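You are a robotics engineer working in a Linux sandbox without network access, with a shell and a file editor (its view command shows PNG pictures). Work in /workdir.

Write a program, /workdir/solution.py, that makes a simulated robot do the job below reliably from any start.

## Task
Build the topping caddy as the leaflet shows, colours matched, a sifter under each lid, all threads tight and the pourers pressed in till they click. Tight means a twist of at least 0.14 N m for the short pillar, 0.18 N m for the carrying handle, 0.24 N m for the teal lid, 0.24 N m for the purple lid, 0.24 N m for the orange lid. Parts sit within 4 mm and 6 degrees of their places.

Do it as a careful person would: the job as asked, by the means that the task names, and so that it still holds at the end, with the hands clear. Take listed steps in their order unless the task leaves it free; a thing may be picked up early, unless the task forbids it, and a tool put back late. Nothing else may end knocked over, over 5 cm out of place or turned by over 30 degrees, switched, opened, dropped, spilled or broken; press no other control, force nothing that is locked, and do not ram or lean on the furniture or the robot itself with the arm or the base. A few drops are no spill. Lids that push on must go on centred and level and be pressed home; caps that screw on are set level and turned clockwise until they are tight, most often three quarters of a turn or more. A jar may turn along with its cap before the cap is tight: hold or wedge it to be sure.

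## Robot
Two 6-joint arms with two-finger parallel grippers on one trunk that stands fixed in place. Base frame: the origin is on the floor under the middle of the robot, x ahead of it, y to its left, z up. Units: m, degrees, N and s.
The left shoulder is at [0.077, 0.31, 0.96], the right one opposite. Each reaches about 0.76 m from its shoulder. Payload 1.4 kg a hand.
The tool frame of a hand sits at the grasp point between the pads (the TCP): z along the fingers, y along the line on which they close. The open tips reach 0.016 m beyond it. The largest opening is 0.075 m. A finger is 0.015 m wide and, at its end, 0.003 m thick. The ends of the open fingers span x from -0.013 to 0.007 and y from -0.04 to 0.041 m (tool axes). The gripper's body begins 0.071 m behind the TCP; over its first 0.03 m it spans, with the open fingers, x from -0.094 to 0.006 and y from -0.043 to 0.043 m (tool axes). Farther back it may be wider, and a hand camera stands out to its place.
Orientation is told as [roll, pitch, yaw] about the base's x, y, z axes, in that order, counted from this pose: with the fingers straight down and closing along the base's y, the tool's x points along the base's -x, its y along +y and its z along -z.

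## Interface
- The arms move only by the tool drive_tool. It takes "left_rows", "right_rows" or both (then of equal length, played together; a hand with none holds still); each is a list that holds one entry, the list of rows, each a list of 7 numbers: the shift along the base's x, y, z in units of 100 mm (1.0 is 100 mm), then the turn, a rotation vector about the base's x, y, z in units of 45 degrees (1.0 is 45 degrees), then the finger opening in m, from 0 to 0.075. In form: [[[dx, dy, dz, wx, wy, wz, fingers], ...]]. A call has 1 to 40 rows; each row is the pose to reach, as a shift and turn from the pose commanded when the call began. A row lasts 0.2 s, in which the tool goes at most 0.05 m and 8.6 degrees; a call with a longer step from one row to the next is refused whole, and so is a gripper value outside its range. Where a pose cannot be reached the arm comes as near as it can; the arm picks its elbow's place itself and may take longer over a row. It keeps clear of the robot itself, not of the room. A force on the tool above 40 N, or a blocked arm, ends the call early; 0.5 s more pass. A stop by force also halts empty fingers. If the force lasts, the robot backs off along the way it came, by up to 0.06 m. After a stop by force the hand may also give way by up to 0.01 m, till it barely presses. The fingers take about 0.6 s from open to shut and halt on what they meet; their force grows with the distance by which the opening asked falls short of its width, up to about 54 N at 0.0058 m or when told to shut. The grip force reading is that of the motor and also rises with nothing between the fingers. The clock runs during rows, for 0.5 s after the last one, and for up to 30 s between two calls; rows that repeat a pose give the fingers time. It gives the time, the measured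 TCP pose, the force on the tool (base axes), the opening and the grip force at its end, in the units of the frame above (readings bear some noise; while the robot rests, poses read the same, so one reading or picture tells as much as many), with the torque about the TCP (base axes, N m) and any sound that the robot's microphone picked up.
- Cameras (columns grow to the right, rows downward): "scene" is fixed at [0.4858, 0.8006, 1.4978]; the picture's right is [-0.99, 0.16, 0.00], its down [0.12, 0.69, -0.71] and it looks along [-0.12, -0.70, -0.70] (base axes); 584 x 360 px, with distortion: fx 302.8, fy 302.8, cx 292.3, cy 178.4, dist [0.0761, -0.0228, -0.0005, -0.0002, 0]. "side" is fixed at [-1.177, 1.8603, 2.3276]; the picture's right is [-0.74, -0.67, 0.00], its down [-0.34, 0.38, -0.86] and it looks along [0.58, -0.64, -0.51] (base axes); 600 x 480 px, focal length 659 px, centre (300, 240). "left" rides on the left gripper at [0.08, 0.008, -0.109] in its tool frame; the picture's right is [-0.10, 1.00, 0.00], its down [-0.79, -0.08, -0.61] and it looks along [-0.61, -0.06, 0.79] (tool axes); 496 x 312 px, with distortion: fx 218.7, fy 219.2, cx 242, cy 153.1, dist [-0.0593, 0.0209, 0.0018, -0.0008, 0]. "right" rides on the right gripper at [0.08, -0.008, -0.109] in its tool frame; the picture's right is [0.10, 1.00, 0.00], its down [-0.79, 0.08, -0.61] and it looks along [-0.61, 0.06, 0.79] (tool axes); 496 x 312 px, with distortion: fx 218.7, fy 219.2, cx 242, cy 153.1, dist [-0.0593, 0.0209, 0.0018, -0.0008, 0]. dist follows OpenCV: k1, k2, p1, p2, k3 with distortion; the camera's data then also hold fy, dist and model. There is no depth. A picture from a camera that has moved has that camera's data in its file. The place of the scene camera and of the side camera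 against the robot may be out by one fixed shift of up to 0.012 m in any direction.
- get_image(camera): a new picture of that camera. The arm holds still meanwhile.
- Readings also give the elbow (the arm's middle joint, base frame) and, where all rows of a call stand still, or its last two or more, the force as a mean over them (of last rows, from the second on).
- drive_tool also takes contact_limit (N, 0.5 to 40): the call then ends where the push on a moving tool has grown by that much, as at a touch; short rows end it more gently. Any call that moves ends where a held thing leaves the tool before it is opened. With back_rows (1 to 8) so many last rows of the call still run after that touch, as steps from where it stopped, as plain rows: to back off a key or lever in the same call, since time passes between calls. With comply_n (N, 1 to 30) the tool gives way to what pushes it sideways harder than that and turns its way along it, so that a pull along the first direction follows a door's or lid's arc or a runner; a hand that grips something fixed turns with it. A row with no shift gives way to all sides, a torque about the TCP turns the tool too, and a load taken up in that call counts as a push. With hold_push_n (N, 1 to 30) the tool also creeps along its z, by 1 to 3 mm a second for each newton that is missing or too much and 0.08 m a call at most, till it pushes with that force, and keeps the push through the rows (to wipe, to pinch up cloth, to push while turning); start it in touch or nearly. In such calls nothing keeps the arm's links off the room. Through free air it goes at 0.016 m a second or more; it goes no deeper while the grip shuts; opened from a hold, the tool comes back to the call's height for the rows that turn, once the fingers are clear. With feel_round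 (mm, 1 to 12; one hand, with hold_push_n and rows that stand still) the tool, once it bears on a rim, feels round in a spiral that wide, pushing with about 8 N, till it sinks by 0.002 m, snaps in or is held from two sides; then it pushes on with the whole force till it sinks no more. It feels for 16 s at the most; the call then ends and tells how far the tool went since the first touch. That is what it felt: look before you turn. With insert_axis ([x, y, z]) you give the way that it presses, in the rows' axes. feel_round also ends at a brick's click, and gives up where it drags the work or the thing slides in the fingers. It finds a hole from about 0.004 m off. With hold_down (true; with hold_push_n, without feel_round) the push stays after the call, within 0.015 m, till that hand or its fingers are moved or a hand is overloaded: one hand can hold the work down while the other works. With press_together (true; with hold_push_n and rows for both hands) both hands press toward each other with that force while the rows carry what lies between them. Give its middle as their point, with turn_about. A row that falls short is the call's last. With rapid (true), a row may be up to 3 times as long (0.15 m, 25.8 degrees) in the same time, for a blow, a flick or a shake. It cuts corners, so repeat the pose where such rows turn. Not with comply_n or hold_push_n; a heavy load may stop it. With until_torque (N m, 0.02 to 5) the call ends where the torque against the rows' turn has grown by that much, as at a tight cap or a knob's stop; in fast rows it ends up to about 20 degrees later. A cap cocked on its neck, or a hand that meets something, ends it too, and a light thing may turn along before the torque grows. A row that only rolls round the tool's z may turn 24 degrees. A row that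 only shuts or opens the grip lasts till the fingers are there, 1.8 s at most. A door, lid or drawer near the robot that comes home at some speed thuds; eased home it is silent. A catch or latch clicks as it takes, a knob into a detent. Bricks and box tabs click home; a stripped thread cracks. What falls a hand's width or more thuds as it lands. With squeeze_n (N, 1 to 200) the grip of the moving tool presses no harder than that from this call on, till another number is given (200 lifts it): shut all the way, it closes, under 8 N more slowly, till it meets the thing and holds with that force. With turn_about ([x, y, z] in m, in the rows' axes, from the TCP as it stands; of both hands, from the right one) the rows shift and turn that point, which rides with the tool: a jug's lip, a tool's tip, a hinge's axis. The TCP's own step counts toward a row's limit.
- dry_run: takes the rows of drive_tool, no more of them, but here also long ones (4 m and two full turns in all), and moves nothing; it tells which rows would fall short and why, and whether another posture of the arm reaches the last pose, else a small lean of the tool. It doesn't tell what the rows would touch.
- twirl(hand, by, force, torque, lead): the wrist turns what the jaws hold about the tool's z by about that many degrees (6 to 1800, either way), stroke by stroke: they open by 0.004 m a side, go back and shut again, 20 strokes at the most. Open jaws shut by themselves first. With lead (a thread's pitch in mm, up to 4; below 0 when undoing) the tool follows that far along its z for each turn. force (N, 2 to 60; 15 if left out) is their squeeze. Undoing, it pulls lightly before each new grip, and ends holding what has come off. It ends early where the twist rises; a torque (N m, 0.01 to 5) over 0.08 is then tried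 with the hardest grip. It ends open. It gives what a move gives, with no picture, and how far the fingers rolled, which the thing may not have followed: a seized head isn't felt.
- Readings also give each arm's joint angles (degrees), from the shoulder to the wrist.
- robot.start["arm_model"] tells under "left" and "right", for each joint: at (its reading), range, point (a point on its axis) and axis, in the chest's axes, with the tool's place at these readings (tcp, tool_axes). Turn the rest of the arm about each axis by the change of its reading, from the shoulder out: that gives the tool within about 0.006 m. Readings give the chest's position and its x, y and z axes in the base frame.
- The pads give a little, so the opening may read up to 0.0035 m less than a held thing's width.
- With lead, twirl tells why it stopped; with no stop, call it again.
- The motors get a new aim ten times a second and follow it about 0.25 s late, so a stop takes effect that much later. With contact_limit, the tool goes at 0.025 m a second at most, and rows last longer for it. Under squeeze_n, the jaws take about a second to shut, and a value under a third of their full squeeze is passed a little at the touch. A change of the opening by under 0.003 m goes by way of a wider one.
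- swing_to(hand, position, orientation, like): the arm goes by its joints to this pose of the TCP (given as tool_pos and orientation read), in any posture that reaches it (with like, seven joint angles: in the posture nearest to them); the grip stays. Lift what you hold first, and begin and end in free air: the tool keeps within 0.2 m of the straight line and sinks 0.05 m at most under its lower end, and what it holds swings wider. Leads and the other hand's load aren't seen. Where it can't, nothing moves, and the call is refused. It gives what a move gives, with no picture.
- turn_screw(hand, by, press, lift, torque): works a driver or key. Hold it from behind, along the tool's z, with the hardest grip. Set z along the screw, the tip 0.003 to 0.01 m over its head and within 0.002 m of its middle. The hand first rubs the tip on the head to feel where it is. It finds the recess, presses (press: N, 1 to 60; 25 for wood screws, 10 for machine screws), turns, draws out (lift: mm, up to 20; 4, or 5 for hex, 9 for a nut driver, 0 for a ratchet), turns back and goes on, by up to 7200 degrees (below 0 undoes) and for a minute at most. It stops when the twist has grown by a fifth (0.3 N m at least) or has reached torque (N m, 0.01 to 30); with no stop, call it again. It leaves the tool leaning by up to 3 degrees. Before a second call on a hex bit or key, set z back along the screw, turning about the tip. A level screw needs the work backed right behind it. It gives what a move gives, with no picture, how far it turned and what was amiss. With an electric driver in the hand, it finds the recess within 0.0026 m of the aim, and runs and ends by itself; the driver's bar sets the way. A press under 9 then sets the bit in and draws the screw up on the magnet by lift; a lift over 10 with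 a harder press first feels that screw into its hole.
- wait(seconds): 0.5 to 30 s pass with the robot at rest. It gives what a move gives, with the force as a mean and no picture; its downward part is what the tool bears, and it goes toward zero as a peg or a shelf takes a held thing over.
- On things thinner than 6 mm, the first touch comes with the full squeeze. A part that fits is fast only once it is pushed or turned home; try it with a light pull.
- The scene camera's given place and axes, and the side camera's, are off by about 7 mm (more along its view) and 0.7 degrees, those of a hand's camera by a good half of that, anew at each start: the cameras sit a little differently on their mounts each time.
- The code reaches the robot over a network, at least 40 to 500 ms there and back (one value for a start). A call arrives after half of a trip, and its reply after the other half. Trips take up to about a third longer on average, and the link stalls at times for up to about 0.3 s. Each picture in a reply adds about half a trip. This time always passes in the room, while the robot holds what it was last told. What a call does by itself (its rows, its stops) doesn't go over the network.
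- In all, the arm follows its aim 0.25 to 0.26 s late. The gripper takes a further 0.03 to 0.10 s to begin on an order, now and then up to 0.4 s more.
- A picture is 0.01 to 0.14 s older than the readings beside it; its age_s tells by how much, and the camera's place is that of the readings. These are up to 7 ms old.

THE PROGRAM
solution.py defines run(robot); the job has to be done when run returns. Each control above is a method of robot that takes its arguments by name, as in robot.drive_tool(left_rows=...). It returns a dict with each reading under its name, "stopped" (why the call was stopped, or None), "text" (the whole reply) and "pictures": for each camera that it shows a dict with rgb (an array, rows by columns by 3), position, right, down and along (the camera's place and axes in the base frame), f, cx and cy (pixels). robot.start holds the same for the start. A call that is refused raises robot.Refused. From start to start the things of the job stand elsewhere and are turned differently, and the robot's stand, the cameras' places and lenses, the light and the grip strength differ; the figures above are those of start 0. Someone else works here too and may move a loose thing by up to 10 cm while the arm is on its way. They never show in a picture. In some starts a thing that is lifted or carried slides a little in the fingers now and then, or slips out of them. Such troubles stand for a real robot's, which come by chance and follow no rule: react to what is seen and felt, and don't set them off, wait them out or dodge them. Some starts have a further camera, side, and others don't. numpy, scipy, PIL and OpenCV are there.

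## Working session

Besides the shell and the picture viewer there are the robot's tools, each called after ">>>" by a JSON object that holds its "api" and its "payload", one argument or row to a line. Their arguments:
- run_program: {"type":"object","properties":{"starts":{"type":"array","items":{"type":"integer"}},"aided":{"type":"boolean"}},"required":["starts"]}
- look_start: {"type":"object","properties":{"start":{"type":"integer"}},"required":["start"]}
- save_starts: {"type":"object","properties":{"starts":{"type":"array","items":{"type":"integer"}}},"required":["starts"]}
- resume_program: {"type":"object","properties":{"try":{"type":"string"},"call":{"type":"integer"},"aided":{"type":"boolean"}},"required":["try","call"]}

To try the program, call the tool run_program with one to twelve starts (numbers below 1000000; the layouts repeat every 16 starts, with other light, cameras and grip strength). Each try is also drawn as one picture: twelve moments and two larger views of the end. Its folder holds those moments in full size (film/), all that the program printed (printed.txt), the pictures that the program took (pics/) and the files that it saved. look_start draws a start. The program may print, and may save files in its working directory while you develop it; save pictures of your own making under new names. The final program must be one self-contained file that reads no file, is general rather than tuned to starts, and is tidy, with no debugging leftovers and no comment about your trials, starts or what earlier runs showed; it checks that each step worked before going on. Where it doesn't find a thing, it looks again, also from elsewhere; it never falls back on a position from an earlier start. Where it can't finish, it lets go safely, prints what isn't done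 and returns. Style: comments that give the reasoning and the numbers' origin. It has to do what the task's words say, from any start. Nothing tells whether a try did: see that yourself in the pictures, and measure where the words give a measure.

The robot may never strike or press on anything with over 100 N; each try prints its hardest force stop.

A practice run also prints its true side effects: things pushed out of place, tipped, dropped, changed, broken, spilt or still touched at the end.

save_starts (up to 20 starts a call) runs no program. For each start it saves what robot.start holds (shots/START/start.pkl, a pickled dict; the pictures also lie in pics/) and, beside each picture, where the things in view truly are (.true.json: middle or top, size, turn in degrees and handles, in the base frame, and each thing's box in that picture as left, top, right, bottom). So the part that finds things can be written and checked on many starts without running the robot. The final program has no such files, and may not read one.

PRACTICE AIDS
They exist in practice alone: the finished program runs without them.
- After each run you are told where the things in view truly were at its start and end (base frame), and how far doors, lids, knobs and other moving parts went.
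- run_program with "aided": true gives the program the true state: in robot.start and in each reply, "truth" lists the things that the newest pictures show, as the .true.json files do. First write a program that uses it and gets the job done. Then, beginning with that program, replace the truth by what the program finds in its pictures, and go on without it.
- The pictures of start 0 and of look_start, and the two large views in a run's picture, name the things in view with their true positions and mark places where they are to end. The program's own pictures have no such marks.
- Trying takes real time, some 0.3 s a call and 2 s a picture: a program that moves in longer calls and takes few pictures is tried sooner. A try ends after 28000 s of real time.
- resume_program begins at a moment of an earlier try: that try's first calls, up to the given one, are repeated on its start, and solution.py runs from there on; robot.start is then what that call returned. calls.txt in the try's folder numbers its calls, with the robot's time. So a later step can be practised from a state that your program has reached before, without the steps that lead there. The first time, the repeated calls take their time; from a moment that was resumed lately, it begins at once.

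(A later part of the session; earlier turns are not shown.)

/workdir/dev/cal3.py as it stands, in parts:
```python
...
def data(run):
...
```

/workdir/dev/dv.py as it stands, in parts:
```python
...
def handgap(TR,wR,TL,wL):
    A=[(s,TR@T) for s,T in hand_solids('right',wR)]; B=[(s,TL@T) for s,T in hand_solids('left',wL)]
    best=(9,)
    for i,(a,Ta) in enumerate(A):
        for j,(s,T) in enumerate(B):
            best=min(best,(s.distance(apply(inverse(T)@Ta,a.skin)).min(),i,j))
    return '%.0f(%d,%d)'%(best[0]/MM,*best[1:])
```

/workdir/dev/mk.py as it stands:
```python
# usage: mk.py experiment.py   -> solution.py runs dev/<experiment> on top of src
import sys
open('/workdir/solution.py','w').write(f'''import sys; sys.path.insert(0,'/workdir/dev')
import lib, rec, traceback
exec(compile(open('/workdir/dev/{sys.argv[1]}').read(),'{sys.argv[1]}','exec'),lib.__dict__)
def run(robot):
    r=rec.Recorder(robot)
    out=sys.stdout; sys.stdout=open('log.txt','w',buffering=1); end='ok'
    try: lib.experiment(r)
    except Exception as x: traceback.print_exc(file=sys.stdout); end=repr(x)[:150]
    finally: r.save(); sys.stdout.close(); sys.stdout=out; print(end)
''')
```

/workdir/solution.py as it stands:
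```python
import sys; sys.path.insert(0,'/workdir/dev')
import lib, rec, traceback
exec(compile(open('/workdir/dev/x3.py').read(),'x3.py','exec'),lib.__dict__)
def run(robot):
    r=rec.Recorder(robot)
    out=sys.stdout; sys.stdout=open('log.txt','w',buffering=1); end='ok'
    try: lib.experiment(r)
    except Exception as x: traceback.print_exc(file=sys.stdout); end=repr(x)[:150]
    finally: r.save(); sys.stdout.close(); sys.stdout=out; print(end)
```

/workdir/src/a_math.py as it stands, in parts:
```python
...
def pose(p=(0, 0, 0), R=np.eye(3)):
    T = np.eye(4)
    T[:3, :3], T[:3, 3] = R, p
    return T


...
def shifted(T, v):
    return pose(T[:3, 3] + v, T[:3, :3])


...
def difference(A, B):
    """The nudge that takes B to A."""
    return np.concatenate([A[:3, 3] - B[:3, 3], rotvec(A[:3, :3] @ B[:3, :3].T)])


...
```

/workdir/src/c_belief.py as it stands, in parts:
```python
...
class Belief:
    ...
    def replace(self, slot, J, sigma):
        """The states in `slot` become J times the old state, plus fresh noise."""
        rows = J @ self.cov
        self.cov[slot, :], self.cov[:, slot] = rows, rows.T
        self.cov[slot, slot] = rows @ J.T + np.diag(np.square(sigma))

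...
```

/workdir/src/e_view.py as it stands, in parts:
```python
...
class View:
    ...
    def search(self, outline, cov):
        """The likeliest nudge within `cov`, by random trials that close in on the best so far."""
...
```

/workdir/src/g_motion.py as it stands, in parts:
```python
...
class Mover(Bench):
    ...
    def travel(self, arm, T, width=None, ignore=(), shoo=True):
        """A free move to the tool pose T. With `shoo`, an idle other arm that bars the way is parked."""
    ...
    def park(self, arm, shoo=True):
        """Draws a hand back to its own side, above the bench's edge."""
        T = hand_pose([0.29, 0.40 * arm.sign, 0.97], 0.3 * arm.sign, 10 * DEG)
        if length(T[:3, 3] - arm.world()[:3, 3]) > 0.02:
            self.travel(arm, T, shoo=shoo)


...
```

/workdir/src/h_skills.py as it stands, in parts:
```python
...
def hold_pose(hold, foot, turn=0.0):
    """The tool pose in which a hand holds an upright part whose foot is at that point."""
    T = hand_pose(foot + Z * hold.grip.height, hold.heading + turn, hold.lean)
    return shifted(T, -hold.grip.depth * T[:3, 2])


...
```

>>> {"api": "run_program", "payload": {
  "starts": [0],
  "aided": true
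}}

```text
start 0: the program ran to its end; ended at 6 s after 14 calls; force stops 0; side effects: none; picture: runs/031_start0/film.png
truly, at the start (base frame, m): caddy base middle [0.478, 0.062, 0.757], turned -89.0 degrees; guard plate middle [0.588, 0.402, 0.751], turned -92.0 degrees; green cruet middle [0.737, -0.113, 0.807], turned -141.0 degrees; red cruet middle [0.732, -0.255, 0.807], turned -139.0 degrees; yellow cruet middle [0.621, -0.153, 0.807], turned -144.0 degrees; teal shaker middle [0.45, 0.37, 0.784], turned -65.0 degrees; sifter insert middle [0.342, 0.268, 0.749], turned -85.0 degrees; purple shaker middle [0.449, 0.497, 0.784], turned -83.0 degrees; sifter insert middle [0.349, 0.351, 0.749], turned -70.0 degrees; orange shaker middle [0.423, 0.251, 0.784], turned -62.0 degrees; sifter insert middle [0.371, 0.483, 0.749], turned -46.0 degrees; short pillar middle [0.449, -0.102, 0.768], turned -113.0 degrees; carrying handle middle [0.535, -0.32, 0.813], turned -90.0 degrees; green pourer middle [0.535, -0.26, 0.776], turned -90.0 degrees; red pourer middle [0.535, -0.14, 0.776], turned -90.0 degrees; yellow pourer middle [0.535, -0.2, 0.776], turned -90.0 degrees
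truly, at the end (base frame, m): caddy base middle [0.478, 0.062, 0.757], turned -89.0 degrees; guard plate middle [0.588, 0.402, 0.751], turned -92.0 degrees; green cruet middle [0.737, -0.113, 0.807], turned -141.0 degrees; red cruet middle [0.732, -0.255, 0.807], turned -139.0 degrees; yellow cruet middle [0.621, -0.153, 0.807], turned -144.0 degrees; teal shaker middle [0.45, 0.37, 0.784], turned -65.0 degrees; sifter insert middle [0.342, 0.268, 0.749], turned -85.0 degrees; purple shaker middle [0.449, 0.497, 0.784], turned -83.0 degrees; sifter insert middle [0.349, 0.351, 0.749], turned -70.0 degrees; orange shaker middle [0.423, 0.251, 0.784], turned -62.0 degrees; sifter insert middle [0.371, 0.483, 0.749], turned -46.0 degrees; short pillar middle [0.449, -0.102, 0.768], turned -113.0 degrees; carrying handle middle [0.535, -0.32, 0.813], turned -90.0 degrees; green pourer middle [0.535, -0.26, 0.776], turned -90.0 degrees; red pourer middle [0.535, -0.14, 0.776], turned -90.0 degrees; yellow pourer middle [0.535, -0.2, 0.776], turned -90.0 degrees
ok
```

```bash
cd /workdir/runs; cat 031*/log.txt | cut -c1-700
```

```text
{'stopped': None, 'text': 'every row is in reach', 'every row is in reach': '', 'truth': [{'name': 'caddy base', 'centre': [0.478, 0.062, 0.757], 'size': [0.232, 0.176, 0.034], 'yaw': -89.0, 'tilt': 0, 'foot_top_z': [0.74, 0.774]}, {'name': 'guard plate', 'centre': [0.588, 0.402, 0.751], 'size': [0.232, 0.176, 0.022], 'yaw': -92.0, 'tilt': 0, 'foot_top_z': [0.74, 0.762]}, {'name': 'green cruet', 'centre': [0.737, -0.113, 0.807], 'size': [0.047, 0.047, 0.135], 'yaw': -141.0, 'tilt': 0, 'foot_top_z': [0.74, 0.875]}, {'name': 'red cruet', 'centre': [0.732, -0.255, 0.807], 'size': [0.047, 0.047, 0.135], 'yaw': -139.0, 'tilt': 0, 'foot_top_z':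 [0.74, 0.875]}, {'name': 'yellow cruet', 'centre': [0
45 180 0.052 0 goal gap 32(4,2) every row is in reach
45 150 0.052 0 goal gap 20(0,6) every row is in reach
45 210 0.052 0 goal gap 20(4,2) right hand would fall short: row 1, 2, 3, 4, 5, 6, 7, 8, 9, 10, 11, 12, 13, 14, 15, 16, 17, 18, 19, 20, 21, 22, 23, 24, 25, 26, 27, 28, 29, 30, 31, 32, 33, 34 (row 1: joint 4 at its end (1 is at the s
45 120 0.052 0 goal gap 16(0,6) every row is in reach
60 180 0.052 0 goal gap 33(0,6) every row is in reach
60 150 0.052 0 goal gap 20(0,6) every row is in reach
75 180 0.052 0 goal gap 33(0,6) every row is in reach
30 180 0.052 0 goal gap 21(2,6) every row is in reach
45 180 0.066 0 goal gap 32(4,2) every row is in reach
45 180 0.052 0.02 goal gap 38(0,6) every row is in reach
45 180 0.052 0.04 goal gap 39(4,3) every row is in reach
85 180 0.052 0 goal gap 32(0,6) every row is in reach
85 120 0.052 0 goal gap 16(0,6) every row is in reach
85 90 0.052 0 goal gap -1(1,6) every row is in reach
```

```bash
cd /workdir/dev; cat > x3.py <<'E'
def experiment(r):
    import re
    b=Job(r)
    for p in b.parts: p.known=True; p.local=pose([3,3,.74])
    R,L=b.right,b.left; foot=np.array([.40,-.02,.90]); data=[]
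    b.park(L); b.park(R)
    def rows(arm,Ts,w): return [[[*(difference(T,arm.command)/np.repeat([.1,45*DEG],3)),w] for T in Ts]]
    def probe(Ls,back,label):
        t=r.dry_run(left_rows=rows(L,Ls,.05))['text']; k=re.search(r'row (\d+): the arm would meet',t); TR=R.reading
        print('  ',label,end=' ')
        if k: k=int(k.group(1))-1; print('first short %.0f mm before the goal, gap'%(back[k]/MM),handgap(TR,R.width,Ls[k],.05)); data.append((TR,R.width,Ls[k],Ls[max(k-1,0)],k))
        else: print(t[:20],t[-110:].replace('\n','|'))
    for lean,rel in ((45,180),(45,150),(70,180),(70,150),(70,110)):
        b.travel(R,hold_pose(Hold(R,GRIPS['lid'][0],lean*DEG,(-85+rel)*DEG),foot+Z*.08),.052); print(lean,rel)
        f=R.reading[:3,3]+.006*R.reading[:3,2]-Z*.094
        for hL,lL,dz in ((-85,87,0),(-85,87,-.02),(-85,87,-.04),(-60,87,0),(-85,45,.08)):
            TL=hold_pose(Hold(L,FOOT_GRIP,lL*DEG,hL*DEG),f+Z*dz); back=np.r_[.09,np.arange(.08,-.07,-.004)]
            probe([shifted(TL,-d*TL[:3,2]) for d in back],back,(hL,lL,dz))
    pickle.dump(data,open('probe.pkl','wb'))
E
python3 mk.py x3.py
```

```text
(no output)
```

>>> {"api": "run_program", "payload": {
  "starts": [0],
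  "aided": true
}}

```text
start 0: the program ran to its end; ended at 29 s after 32 calls; force stops 0; side effects: none; picture: runs/032_start0/film.png
truly, at the start (base frame, m): caddy base middle [0.478, 0.062, 0.757], turned -89.0 degrees; guard plate middle [0.588, 0.402, 0.751], turned -92.0 degrees; green cruet middle [0.737, -0.113, 0.807], turned -141.0 degrees; red cruet middle [0.732, -0.255, 0.807], turned -139.0 degrees; yellow cruet middle [0.621, -0.153, 0.807], turned -144.0 degrees; teal shaker middle [0.45, 0.37, 0.784], turned -65.0 degrees; sifter insert middle [0.342, 0.268, 0.749], turned -85.0 degrees; purple shaker middle [0.449, 0.497, 0.784], turned -83.0 degrees; sifter insert middle [0.349, 0.351, 0.749], turned -70.0 degrees; orange shaker middle [0.423, 0.251, 0.784], turned -62.0 degrees; sifter insert middle [0.371, 0.483, 0.749], turned -46.0 degrees; short pillar middle [0.449, -0.102, 0.768], turned -113.0 degrees; carrying handle middle [0.535, -0.32, 0.813], turned -90.0 degrees; green pourer middle [0.535, -0.26, 0.776], turned -90.0 degrees; red pourer middle [0.535, -0.14, 0.776], turned -90.0 degrees; yellow pourer middle [0.535, -0.2, 0.776], turned -90.0 degrees
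truly, at the end (base frame, m): caddy base middle [0.478, 0.062, 0.757], turned -89.0 degrees; guard plate middle [0.588, 0.402, 0.751], turned -92.0 degrees; green cruet middle [0.737, -0.113, 0.807], turned -141.0 degrees; red cruet middle [0.732, -0.255, 0.807], turned -139.0 degrees; yellow cruet middle [0.621, -0.153, 0.807], turned -144.0 degrees; teal shaker middle [0.45, 0.37, 0.784], turned -65.0 degrees; sifter insert middle [0.342, 0.268, 0.749], turned -85.0 degrees; purple shaker middle [0.449, 0.497, 0.784], turned -83.0 degrees; sifter insert middle [0.349, 0.351, 0.749], turned -70.0 degrees; orange shaker middle [0.423, 0.251, 0.784], turned -62.0 degrees; sifter insert middle [0.371, 0.483, 0.749], turned -46.0 degrees; short pillar middle [0.449, -0.102, 0.768], turned -113.0 degrees; carrying handle middle [0.535, -0.32, 0.813], turned -90.0 degrees; green pourer middle [0.535, -0.26, 0.776], turned -90.0 degrees; red pourer middle [0.535, -0.14, 0.776], turned -90.0 degrees; yellow pourer middle [0.535, -0.2, 0.776], turned -90.0 degrees
ok
```

```bash
cd /workdir/runs; cat 032*/log.txt | cut -c1-200
```

```text
45 180
   (-85, 87, 0) every row is in reac every row is in reach
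   (-85, 87, -0.02) every row is in reac every row is in reach
   (-85, 87, -0.04) every row is in reac every row is in reach
   (-60, 87, 0) every row is in reac every row is in reach
   (-85, 45, 0.08) first short -52 mm before the goal, gap -25(8,9)
45 150
   (-85, 87, 0) every row is in reac every row is in reach
   (-85, 87, -0.02) every row is in reac every row is in reach
   (-85, 87, -0.04) every row is in reac every row is in reach
   (-60, 87, 0) every row is in reac every row is in reach
   (-85, 45, 0.08) first short -36 mm before the goal, gap -25(8,9)
70 180
   (-85, 87, 0) every row is in reac every row is in reach
   (-85, 87, -0.02) every row is in reac every row is in reach
   (-85, 87, -0.04) every row is in reac every row is in reach
   (-60, 87, 0) every row is in reac every row is in reach
   (-85, 45, 0.08) every row is in reac every row is in reach
70 150
   (-85, 87, 0) every row is in reac every row is in reach
   (-85, 87, -0.02) every row is in reac every row is in reach
   (-85, 87, -0.04) every row is in reac every row is in reach
   (-60, 87, 0) every row is in reac every row is in reach
   (-85, 45, 0.08) every row is in reac every row is in reach
70 110
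   (-85, 87, 0) every row is in reac every row is in reach
   (-85, 87, -0.02) every row is in reac every row is in reach
   (-85, 87, -0.04) every row is in reac every row is in reach
   (-60, 87, 0) every row is in reac every row is in reach
   (-85, 45, 0.08) every row is in reac every row is in reach
```

```bash
cd /workdir; ls; wc -l src/*.py dev/*.py; cat src/a_math.py src/b_shapes.py
```

```text
__pycache__
dev
mont.py
pics
runs
shots
solution.py
src
src_v1
start0
tr.py
v
   124 src/a_math.py
   304 src/b_shapes.py
   106 src/c_belief.py
   198 src/d_arm.py
   259 src/e_view.py
   178 src/f_bench.py
   235 src/g_motion.py
   349 src/h_skills.py
   249 src/i_job.py
     9 dev/an1.py
     8 dev/an2.py
    13 dev/an3.py
    13 dev/an4.py
     9 dev/c0.py
    12 dev/c1.py
    21 dev/c2.py
    55 dev/cal.py
    13 dev/cal2.py
    47 dev/cal3.py
    37 dev/cal4.py
    16 dev/cal5.py
   107 dev/dv.py
    68 dev/e1.py
     8 dev/ed.py
   292 dev/ed1.py
    88 dev/ed2.py
    67 dev/ed3.py
    50 dev/ed4.py
    35 dev/ex1.py
    22 dev/f1.py
    60 dev/f2.py
    27 dev/feas.py
     2 dev/feas2.py
    19 dev/g1.py
    51 dev/g2.py
    18 dev/g3.py
     6 dev/g4.py
    20 dev/g5.py
    28 dev/g6.py
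    17 dev/hue.py
    20 dev/k1.py
    43 dev/kin.py
    18 dev/lay.py
    14 dev/lay2.py
    53 dev/lib.py
    40 dev/lib0.py
    12 dev/mk.py
     8 dev/ov.py
     8 dev/p1.py
    16 dev/q0.py
    14 dev/rec.py
     6 dev/rp.py
    23 dev/scan.py
    14 dev/sv.py
    16 dev/sv2.py
    15 dev/sv3.py
    21 dev/t1.py
    16 dev/t2.py
    22 dev/two.py
    55 dev/v0.py
     4 dev/v2.py
    32 dev/virt.py
    10 dev/w1.py
    22 dev/w2.py
    23 dev/x1.py
    20 dev/x2.py
    19 dev/x3.py
    11 dev/x4.py
  3815 total
"""Builds the topping caddy with two soft arms and their hand cameras."""
from collections import namedtuple
from itertools import product

import cv2
import numpy as np
from scipy.sparse import csr_matrix
from scipy.sparse.csgraph import dijkstra
from scipy.spatial import ConvexHull, KDTree

MM = 0.001
DEG = np.pi / 180
TABLE = 0.74                                # height of the bench top
X, Y, Z = np.eye(3)
FINGERS_DOWN = np.diag([-1.0, 1.0, -1.0])   # tool axes at orientation [0, 0, 0]


# ------------------------------------------------------------------ geometry

def length(v):
    return float(np.linalg.norm(v))


def unit(v):
    return v / (np.linalg.norm(v, axis=-1, keepdims=True) + 1e-12)


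def skew(v):
    return np.array([[0, -v[2], v[1]], [v[2], 0, -v[0]], [-v[1], v[0], 0]])


def rot(v):
    """Rotation matrix of a rotation vector."""
    return cv2.Rodrigues(np.array(v, float))[0]


def rotvec(R):
    v = np.array([R[2, 1] - R[1, 2], R[0, 2] - R[2, 0], R[1, 0] - R[0, 1]]) / 2
    sine, cosine = length(v), (np.trace(R) - 1) / 2
    if sine < 1e-6:
        return v if cosine > 0 else cv2.Rodrigues(np.array(R))[0].ravel()
    return v * np.arctan2(sine, cosine) / sine


def squared_up(axes):
    """The rotation matrix nearest to three rounded axes."""
    u, _, vt = np.linalg.svd(np.array(axes, float).T)
    return u @ vt


def pose(p=(0, 0, 0), R=np.eye(3)):
    T = np.eye(4)
    T[:3, :3], T[:3, 3] = R, p
    return T


def inverse(T):
    return pose(-T[:3, :3].T @ T[:3, 3], T[:3, :3].T)


def apply(T, points):
    return points @ T[:3, :3].T + T[:3, 3]


def nudged(T, d):
    """T shifted by d[:3] and turned about its own origin by d[3:], in its parent's axes."""
    return pose(T[:3, 3] + d[:3], rot(d[3:6]) @ T[:3, :3])


def shifted(T, v):
    return pose(T[:3, 3] + v, T[:3, :3])


def turned(T, point, w):
    """T turned by the rotation vector w about a point."""
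    R = rot(w)
    return pose(point + R @ (T[:3, 3] - point), R @ T[:3, :3])


def difference(A, B):
    """The nudge that takes B to A."""
    return np.concatenate([A[:3, 3] - B[:3, 3], rotvec(A[:3, :3] @ B[:3, :3].T)])


def lever(arm):
    """Carries a nudge over to a point that lies `arm` away on the same body."""
    M = np.eye(6)
    M[:3, 3:] = -skew(arm)
    return M


def both(R):
    return np.kron(np.eye(2), R)


def yaw_of(T):
    return np.arctan2(T[1, 0], T[0, 0])


def tilt_of(T):
    return np.arccos(np.clip(T[2, 2], -1, 1))


def wrap(angle, period=2 * np.pi):
    return (angle + period / 2) % period - period / 2


def upright(p, yaw=0.0):
    return pose(p, rot(Z * yaw))


def hand_pose(p, heading, lean):
    """Tool pose with a level closing line, the fingers leaning from straight down toward `heading`."""
    return pose(p, rot(Z * heading) @ rot(-Y * lean) @ FINGERS_DOWN)


def heading_of(T):
    return np.arctan2(-T[0, 1], T[1, 1])


def spread(across, along, tilt, spin):
    """Standard deviations of a pose, from mm and degrees, with z as its axis."""
    return np.array([across * MM, across * MM, along * MM, tilt * DEG, tilt * DEG, spin * DEG])


# -------------------------------------------------------------------- shapes
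# A solid answers two questions in its own frame: how far points are from it, and whether it
# lies between an eye and those points. It also lists the edges that an eye sees of it, each
# as (points, tangents, outward directions, material on the inner side).

EDGE_STEP = 2.0 * MM    # about 3 pixels at grasping distance, so that samples are independent


def circle(centre, radius):
    a = np.linspace(0, 2 * np.pi, max(8, int(2 * np.pi * radius / EDGE_STEP)), endpoint=False)
    out = np.stack([np.cos(a), np.sin(a), 0 * a], 1)
    return centre + radius * out, np.stack([-out[:, 1], out[:, 0], 0 * a], 1), out


def line(a, b, outward, step=EDGE_STEP):
    n = max(1, round(length(b - a) / step))
    t = (np.arange(n)[:, None] + 0.5) / n
    return a + t * (b - a), np.tile(unit(b - a), (n, 1)), np.tile(outward, (n, 1))


class Lathe:
    """A solid of revolution: (radius, height, material up to the next point) in mm, bottom to top."""

    def __init__(self, *profile):
        self.rz = np.array([p[:2] for p in profile], float) * MM
        self.material = [p[2] if len(p) > 2 else None for p in profile]
        step = unit(np.diff(self.rz, axis=0))
        self.normal = np.stack([step[:, 1], -step[:, 0]], 1)
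        rising = step[:, 1] > 0.01
        self.r0, self.z0 = self.rz[:-1][rising].T
        self.r1, self.z1 = self.rz[1:][rising].T

    def distance(self, P):
        r, z = np.hypot(P[:, :1], P[:, 1:2]), P[:, 2:]
        slope = (self.r1 - self.r0) / (self.z1 - self.z0)
        side = (r - self.r0 - slope * (np.clip(z, self.z0, self.z1) - self.z0)) / np.hypot(1, slope)
        end = np.maximum(self.z0 - z, z - self.z1)
        return np.where((side > 0) & (end > 0), np.hypot(side, end), np.maximum(side, end)).min(1)

    def hides(self, eye, P, grow):
        d = P - eye
        dz = np.where(np.abs(d[:, 2:]) < 1e-6, 1e-6, d[:, 2:])
        ta, tb = (self.z0 - grow - eye[2]) / dz, (self.z1 + grow - eye[2]) / dz
        lo, hi = np.maximum(np.minimum(ta, tb), 0), np.minimum(np.maximum(ta, tb), 1)
        slope = (self.r1 - self.r0) / (self.z1 - self.z0)
        r, dr = self.r0 + grow + slope * (eye[2] - self.z0), slope * dz
        # Along a ray, (distance from the axis)^2 - (the cone's radius)^2 is a parabola.
        a = (d[:, :2] ** 2).sum(1, keepdims=True) - dr ** 2
        b = d[:, :2] @ eye[:2, None] - r * dr
        c = eye[:2] @ eye[:2] - r ** 2
        least = np.min([a * t * t + 2 * b * t + c for t in (lo, hi, np.clip(-b / (a + 1e-12), lo, hi))], 0)
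        return ((lo < hi) & (least < 0) & (self.z1 - self.z0 > -2 * grow)).any(1)

    def edges(self, eye):
        far, bearing = np.hypot(eye[0], eye[1]), np.arctan2(eye[1], eye[0])
        for i, (nr, nz) in enumerate(self.normal):
            (r, z), (r1, z1), material = self.rz[i], self.rz[i + 1], self.material[i]
            grazing = (nr * r - nz * (eye[2] - z)) / (nr * far + 1e-12)
            if material and nr > 0 and abs(grazing) < 1:
                for a in bearing + np.arccos(grazing) * np.array([-1, 1]):
                    out = np.array([np.cos(a), np.sin(a), 0])
                    yield *line(r * out + z * Z, r1 * out + z1 * Z, nr * out + nz * Z), material
            mr, mz = self.normal[i - 1]
            if i and material and self.material[i - 1] and mr * nz - mz * nr > 0:
                P, T, out = circle(z * Z, r)
                below, above = mr * out + mz * Z, nr * out + nz * Z
                keep = (((eye - P) * below).sum(1) > 0) != (((eye - P) * above).sum(1) > 0)
                yield P[keep], T[keep], (below + above)[keep], material


class Prism:
    """An upright convex prism (corners counter-clockwise, mm), perhaps with round holes."""

    def __init__(self, corners, z0, z1, material, holes=(), bore=0.0, floor=None):
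        self.corners = np.c_[np.array(corners) * MM, np.zeros(len(corners))]
        self.next = np.roll(self.corners, -1, 0)
        self.normal = np.cross(unit(self.next - self.corners), Z)
        self.offset = (self.normal * self.corners).sum(1)
        self.z0, self.z1, self.material = z0 * MM, z1 * MM, material
        self.holes, self.bore = np.array(holes).reshape(-1, 2), bore * MM
        self.floor = -1.0 if floor is None else floor * MM

    def outside(self, P):
        """Distance from the prism's outline, seen from above."""
        d = (P @ self.normal.T - self.offset).max(1)
        if self.bore:
            inside = self.bore - np.linalg.norm(P[:, None, :2] - self.holes, axis=2).min(1)
            d = np.maximum(d, np.minimum(inside, P[:, 2] - self.floor))
        return d

    def distance(self, P):
        return np.maximum(self.outside(P), np.maximum(self.z0 - P[:, 2], P[:, 2] - self.z1))

    def hides(self, eye, P, grow):
        hidden = np.zeros(len(P), bool)
        for z in np.linspace(self.z0 - grow, self.z1 + grow, 4):
            t = (z - eye[2]) / (P[:, 2] - eye[2] + 1e-9)
            hidden |= (t > 0) & (t < 1) & (self.outside(eye + t[:, None] * (P - eye)) < grow)
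        return hidden

    def edges(self, eye):
        front = self.normal @ eye > self.offset
        step = EDGE_STEP * (2 if self.bore else 1)
        for i, (a, b, n) in enumerate(zip(self.corners, self.next, self.normal)):
            if front[i] != front[i - 1]:
                yield *line(a + self.z0 * Z, a + self.z1 * Z, n + self.normal[i - 1]), self.material
            for z, up in ((self.z0, -1), (self.z1, 1)):
                # A block with blind pockets stands on the bench; shadow blurs its lower edges.
                if front[i] != (up * (eye[2] - z) > 0) and (up > 0 or self.floor < 0):
                    yield *line(a + z * Z, b + z * Z, n + up * Z, step), self.material
        for hole in self.holes:
            for z, up in ((self.z0, -1), (self.z1, 1)):
                P, T, out = circle(np.r_[hole, z], self.bore)
                if self.floor < 0:
                    keep = (((P - eye) * out).sum(1) > 0) != (up * (eye[2] - z) > 0)
                    yield P[keep], T[keep], (up * Z - out)[keep], self.material
                elif up > 0:        # a pocket's wall is darker than the top, so the whole rim shows
                    yield P, T, -out, 'rim'


class Mark:
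    """A flat round patch of colour (mm) that faces up."""

    def __init__(self, centre, radius, material):
        self.ring, self.material = circle(np.array(centre) * MM, radius * MM), material

    def distance(self, P):
        return np.ones(len(P))

    def hides(self, eye, P, grow):
        return np.zeros(len(P), bool)

    def edges(self, eye):
        up = eye - self.ring[0][0]
        if up[2] > 0.25 * length(up):       # at a flatter angle it melts into its surroundings
            yield *self.ring, self.material


class Dots(Mark):
    """Small dark holes in a flat top (mm). Each is sampled at its middle, across four directions."""

    def __init__(self, centres):
        a = np.tile(np.arange(4) * 45 * DEG, len(centres))[:, None]
        # The long tangents keep these samples from being thinned out.
        self.ring = np.repeat(centres, 4, 0) * MM, 20 * (np.cos(a) * Y - np.sin(a) * X), np.cos(a) * X + np.sin(a) * Y + 9 * Z
        self.material = 'hole'


def skin(solid, low, high, step, seeds=np.zeros((0, 3))):
    """Points on a solid's surface, about `step` apart, for collision checks."""
    fine = step / 4
    grid = np.stack(np.meshgrid(*[np.linspace(a, b, int((b - a) / fine) + 2) for a, b in zip(low, high)]), -1).reshape(-1, 3)
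    depth = solid.distance(grid)
    on = (depth < 1e-4) & (depth > -fine)
    # Of the points in each cell, the one farthest from the middle is kept: it marks an edge if there is one.
    points = grid[on][np.argsort(-np.linalg.norm((grid[on] - (low + high) / 2) / (high - low), axis=1))]
    return np.vstack([seeds, points[np.unique(np.round(points / step), axis=0, return_index=True)[1]]])


class Hull:
    """The convex hull of some points (mm)."""

    def __init__(self, corners, step=12):
        self.corners = np.array(corners, float) * MM
        hull = ConvexHull(self.corners)
        planes = np.unique(hull.equations.round(7), axis=0)
        self.normal, self.offset = planes[:, :3], -planes[:, 3]
        self.centre = self.corners.mean(0)
        self.size = np.linalg.norm(self.corners - self.centre, axis=1).max()
        self.skin = skin(self, self.corners.min(0), self.corners.max(0), step * MM, self.corners)

    def distance(self, P):
        return (P @ self.normal.T - self.offset).max(1)

    def hides(self, eye, P, grow):
        room, rate = self.offset + grow - self.normal @ eye, (P - eye) @ self.normal.T
        t = room / np.where(np.abs(rate) < 1e-9, 1e-9, rate)
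        return np.where(rate < 0, t, 0).max(1).clip(0) < np.where(rate >= 0, t, 1).min(1).clip(None, 1)


def box(xs, ys, zs, step=14):
    return Hull([(x, y, z) for x in xs for y in ys for z in zs], step)


# The share of an outline that has to agree for a part to count as found. Plain outlines agree more easily.
SURE = {'lid': 0.85, 'sifter': 0.88, 'pillar': 0.72}


class Shape:
    """A part's solids. Its main material shows at the height `anchor`. One that is not round may have probes:
    (point, material, whether that material shows there)."""

    def __init__(self, kind, radius, height, material, anchor, solids, symmetry=None, probes=()):
        self.kind, self.material, self.solids, self.probes = kind, material, solids, probes
        self.radius, self.height, self.anchor = radius * MM, height * MM, anchor * MM
        self.sure = SURE.get(kind, 0.7)
        self.symmetry = symmetry and symmetry * DEG     # None: the same all round
        self.centre, self.size = Z * self.height / 2, np.hypot(self.radius, self.height / 2)
        reach = self.radius * (X + Y)
        self.skin = skin(self, -reach, reach + Z * self.height, np.clip(self.radius / 3, 6 * MM, 16 * MM))

    def distance(self, P):
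        return np.min([s.distance(P) for s in self.solids], 0)

    def footprint(self, P):
        """How far points are from the shape as seen from above, holes left out."""
        if self.symmetry and self.radius > 0.05:
            return np.linalg.norm(np.maximum(np.abs(P[:, :2]) - np.abs(self.skin[:, :2]).max(0), 0), axis=1)
        return np.hypot(P[:, 0], P[:, 1]) - self.radius

    def hides(self, eye, P, grow):
        return np.any([s.hides(eye, P, grow) for s in self.solids], 0)

    def edges(self, eye):
        P, T, out, material = join([e for s in self.solids for e in s.edges(eye)])
        keep = ~self.hides(eye, P + 0.5 * MM * unit(out), -0.3 * MM)
        return P[keep], T[keep], out[keep], material[keep]


def join(edges):
    return (*(np.vstack([e[i] for e in edges]) for i in range(3)),
            np.concatenate([np.full(len(e[0]), MATERIALS.index(e[3])) for e in edges]))


# Sizes in mm, measured by fitting these models to close-up pictures of the parts.
OILS, SPICES = ('yellow', 'red', 'green'), ('orange', 'purple', 'teal')
MATERIALS = (*OILS, *SPICES, 'wood', 'rim', 'black', 'steel', 'hole')
# The base's x runs along the two rows and its y from the shakers' row to the cruets' row.
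POCKETS = {'green': (-78, 52), 'red': (0, 52), 'yellow': (78, 52),
           'teal': (-78, -52), 'purple': (0, -52), 'orange': (78, -52)}
BOARD = np.array([(116, 88), (-116, 88), (-116, -88), (116, -88)])
HOLES = np.array(list(POCKETS.values())) * MM
BASE_TOP, POCKET_FLOOR, STUD_TOP = 23, 11, 34

BASE = Shape('base', 146, STUD_TOP, 'wood', BASE_TOP, [
    Prism(BOARD * 0.998, 0, BASE_TOP, 'wood', HOLES, 24.9, POCKET_FLOOR),
    Lathe((3, BASE_TOP), (3, STUD_TOP)),
    *[Mark((*xy, 11.4), 17.9, colour) for colour, xy in POCKETS.items()]], 360,
    [(np.r_[xy, 11.4] * MM, colour, 1) for colour, xy in POCKETS.items()]
    + [(np.array([x, y, BASE_TOP]) * MM, 'wood', 1) for x in (-39, 39) for y in (-60, 60)])
PLATE = Shape('plate', 146, 22, 'black', 4, [
    Prism(BOARD, 0, 4, 'black', HOLES, 25.5),
    Lathe((15, 4), (15, 22))], 180,
    [(np.r_[hole, 0], 'black', 0) for hole in HOLES]
    + [(np.array([x, y, 4]) * MM, 'black', 1) for x, y in ((-39, 60), (39, 60), (-39, -60), (39, -60), (-100, 0), (100, 0))])
PILLAR = Shape('pillar', 13, 57, 'steel', 18, [
    Prism([(12.8 * np.cos(a), 12.8 * np.sin(a)) for a in np.arange(6) * 60 * DEG], 0, 26, 'steel'),
    Lathe((2.9, 26, 'steel'), (2.9, 56, 'steel'), (2, 57, 'steel'), (0, 57))], 60)
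HANDLE = Shape('handle', 16, 134, 'wood', 118, [
    Lathe((0, 0, 'steel'), (12, 0, 'steel'), (12, 14), (10.3, 14, 'wood'), (8.7, 95, 'wood'), (15.7, 108.5, 'wood'), (15.7, 126, 'wood'),
          (7.6, 133.4, 'wood'), (0, 133.4))])
SIFTER_DOTS = np.array([(0, 0, 18)] + [(9.5 * np.cos(a * DEG), 9.5 * np.sin(a * DEG), 18) for a in (0, 60, 120, 180, 300)])
SIFTER = Shape('sifter', 21, 18, 'hole', 18, [
    Lathe((0, 0), (17.5, 0), (17.5, 8, 'steel'), (21, 8, 'steel'), (21, 16.7, 'steel'), (20, 18, 'steel'), (0, 18)),
    Dots(SIFTER_DOTS)], 360, [(dot * MM, 'hole', 1) for dot in SIFTER_DOTS])


def cruet_shape(c):     # the label, from 55 to 80 mm, has no contrast against the bench
    return Shape('cruet', 23.5, 135, c, 110, [
        Lathe((0, 0, c), (21.4, 0, c), (22.4, 1, c), (22.8, 55), (23, 80, c), (23, 93, c), (19.5, 102, c),
              (11.6, 114.5, c), (11.6, 133.5, c), (11, 134.3, c), (0, 134.3))])


def pourer_shape(c):
    return Shape('pourer', 13, 60, c, 17, [
        Lathe((0, 0), (8, 0), (8, 14, c), (12.6, 14, c), (12.6, 27, c), (7, 27), (4.5, 33, 'steel'), (2.7, 59),
              (0, 59))])


def shaker_shape(c):
    return Shape('shaker', 23.5, 88, c, 84, [
        Lathe((0, 0, c), (21.6, 0, c), (22.6, 1, c), (22.8, 42), (23, 66, c), (23, 76, c), (21.7, 77.5, c),
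              (21.6, 86.5, c), (21, 87.4, c), (0, 87.4))])


def lid_shape(c):
    return Shape('lid', 26, 22, c, 12, [Lathe((0, 0, c), (25.7, 0, c), (25.9, 21, c), (25.4, 22, c), (0, 22))])


# The gripper in its tool frame, measured in pictures taken by the other hand. A finger is told
# by its sections (z, x from, x to, y from, y to), with y counted outward from its pad.
FINGER = [(16, -6, 7, 0, 2.5), (-6, -24, 7.5, 0.5, 9), (-33, -46, 8, 2, 19), (-50, -93, 8, 3, 29), (-66, -93, 8, 3, 29)]
FINGER_HULLS = [Hull([(x, y, z) for z, x0, x1, y0, y1 in pair for x in (x0, x1) for y in (y0, y1)], step)
                for *pair, step in zip(FINGER, FINGER[1:], (6, 9, 12, 14))]
PALM_HULLS = [box((-94, 6), (-50, 50), (-86, -58)), box((-94, -14), (-30, 30), (-190, -86))]
CAMERA_HULL = box((66, 104), (-22, 22), (-136, -98))
# A finger's outline as its own camera sees it: up the slanted edge, round the tip, down the back.
FINGER_OUTLINE = np.array([(-41.2, 1.7, -25.5), (-7.8, -0.3, 10.6), (2.85, -0.05, 15.75), (7.5, 1.85, 16.8),
                           (6.9, 7.6, -12.1), (7.2, 14.7, -29.8)]) * MM
FINGER_OUTWARD = np.array([(-1, -1, 0), (0, -1, 1), (1, 0, 1), (1, 1, 0), (1, 1, 0.0)])


def finger_edges(width):
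    corners = FINGER_OUTLINE + Y * width / 2
    return join([(*line(a * mirror, b * mirror, out * mirror), 'black') for mirror in (1, X - Y + Z)
                 for a, b, out in zip(corners, corners[1:], FINGER_OUTWARD)])


def hand_solids(side, width):
    """The gripper as (solid, its pose in the tool frame)."""
    fingers = [pose(Y * s * width / 2, np.diag([1.0, s, 1])) for s in (1, -1)]
    return ([(hull, T) for T in fingers for hull in FINGER_HULLS] + [(hull, pose()) for hull in PALM_HULLS]
            + [(CAMERA_HULL, pose(Y * (0.008 if side == 'left' else -0.008)))])
```

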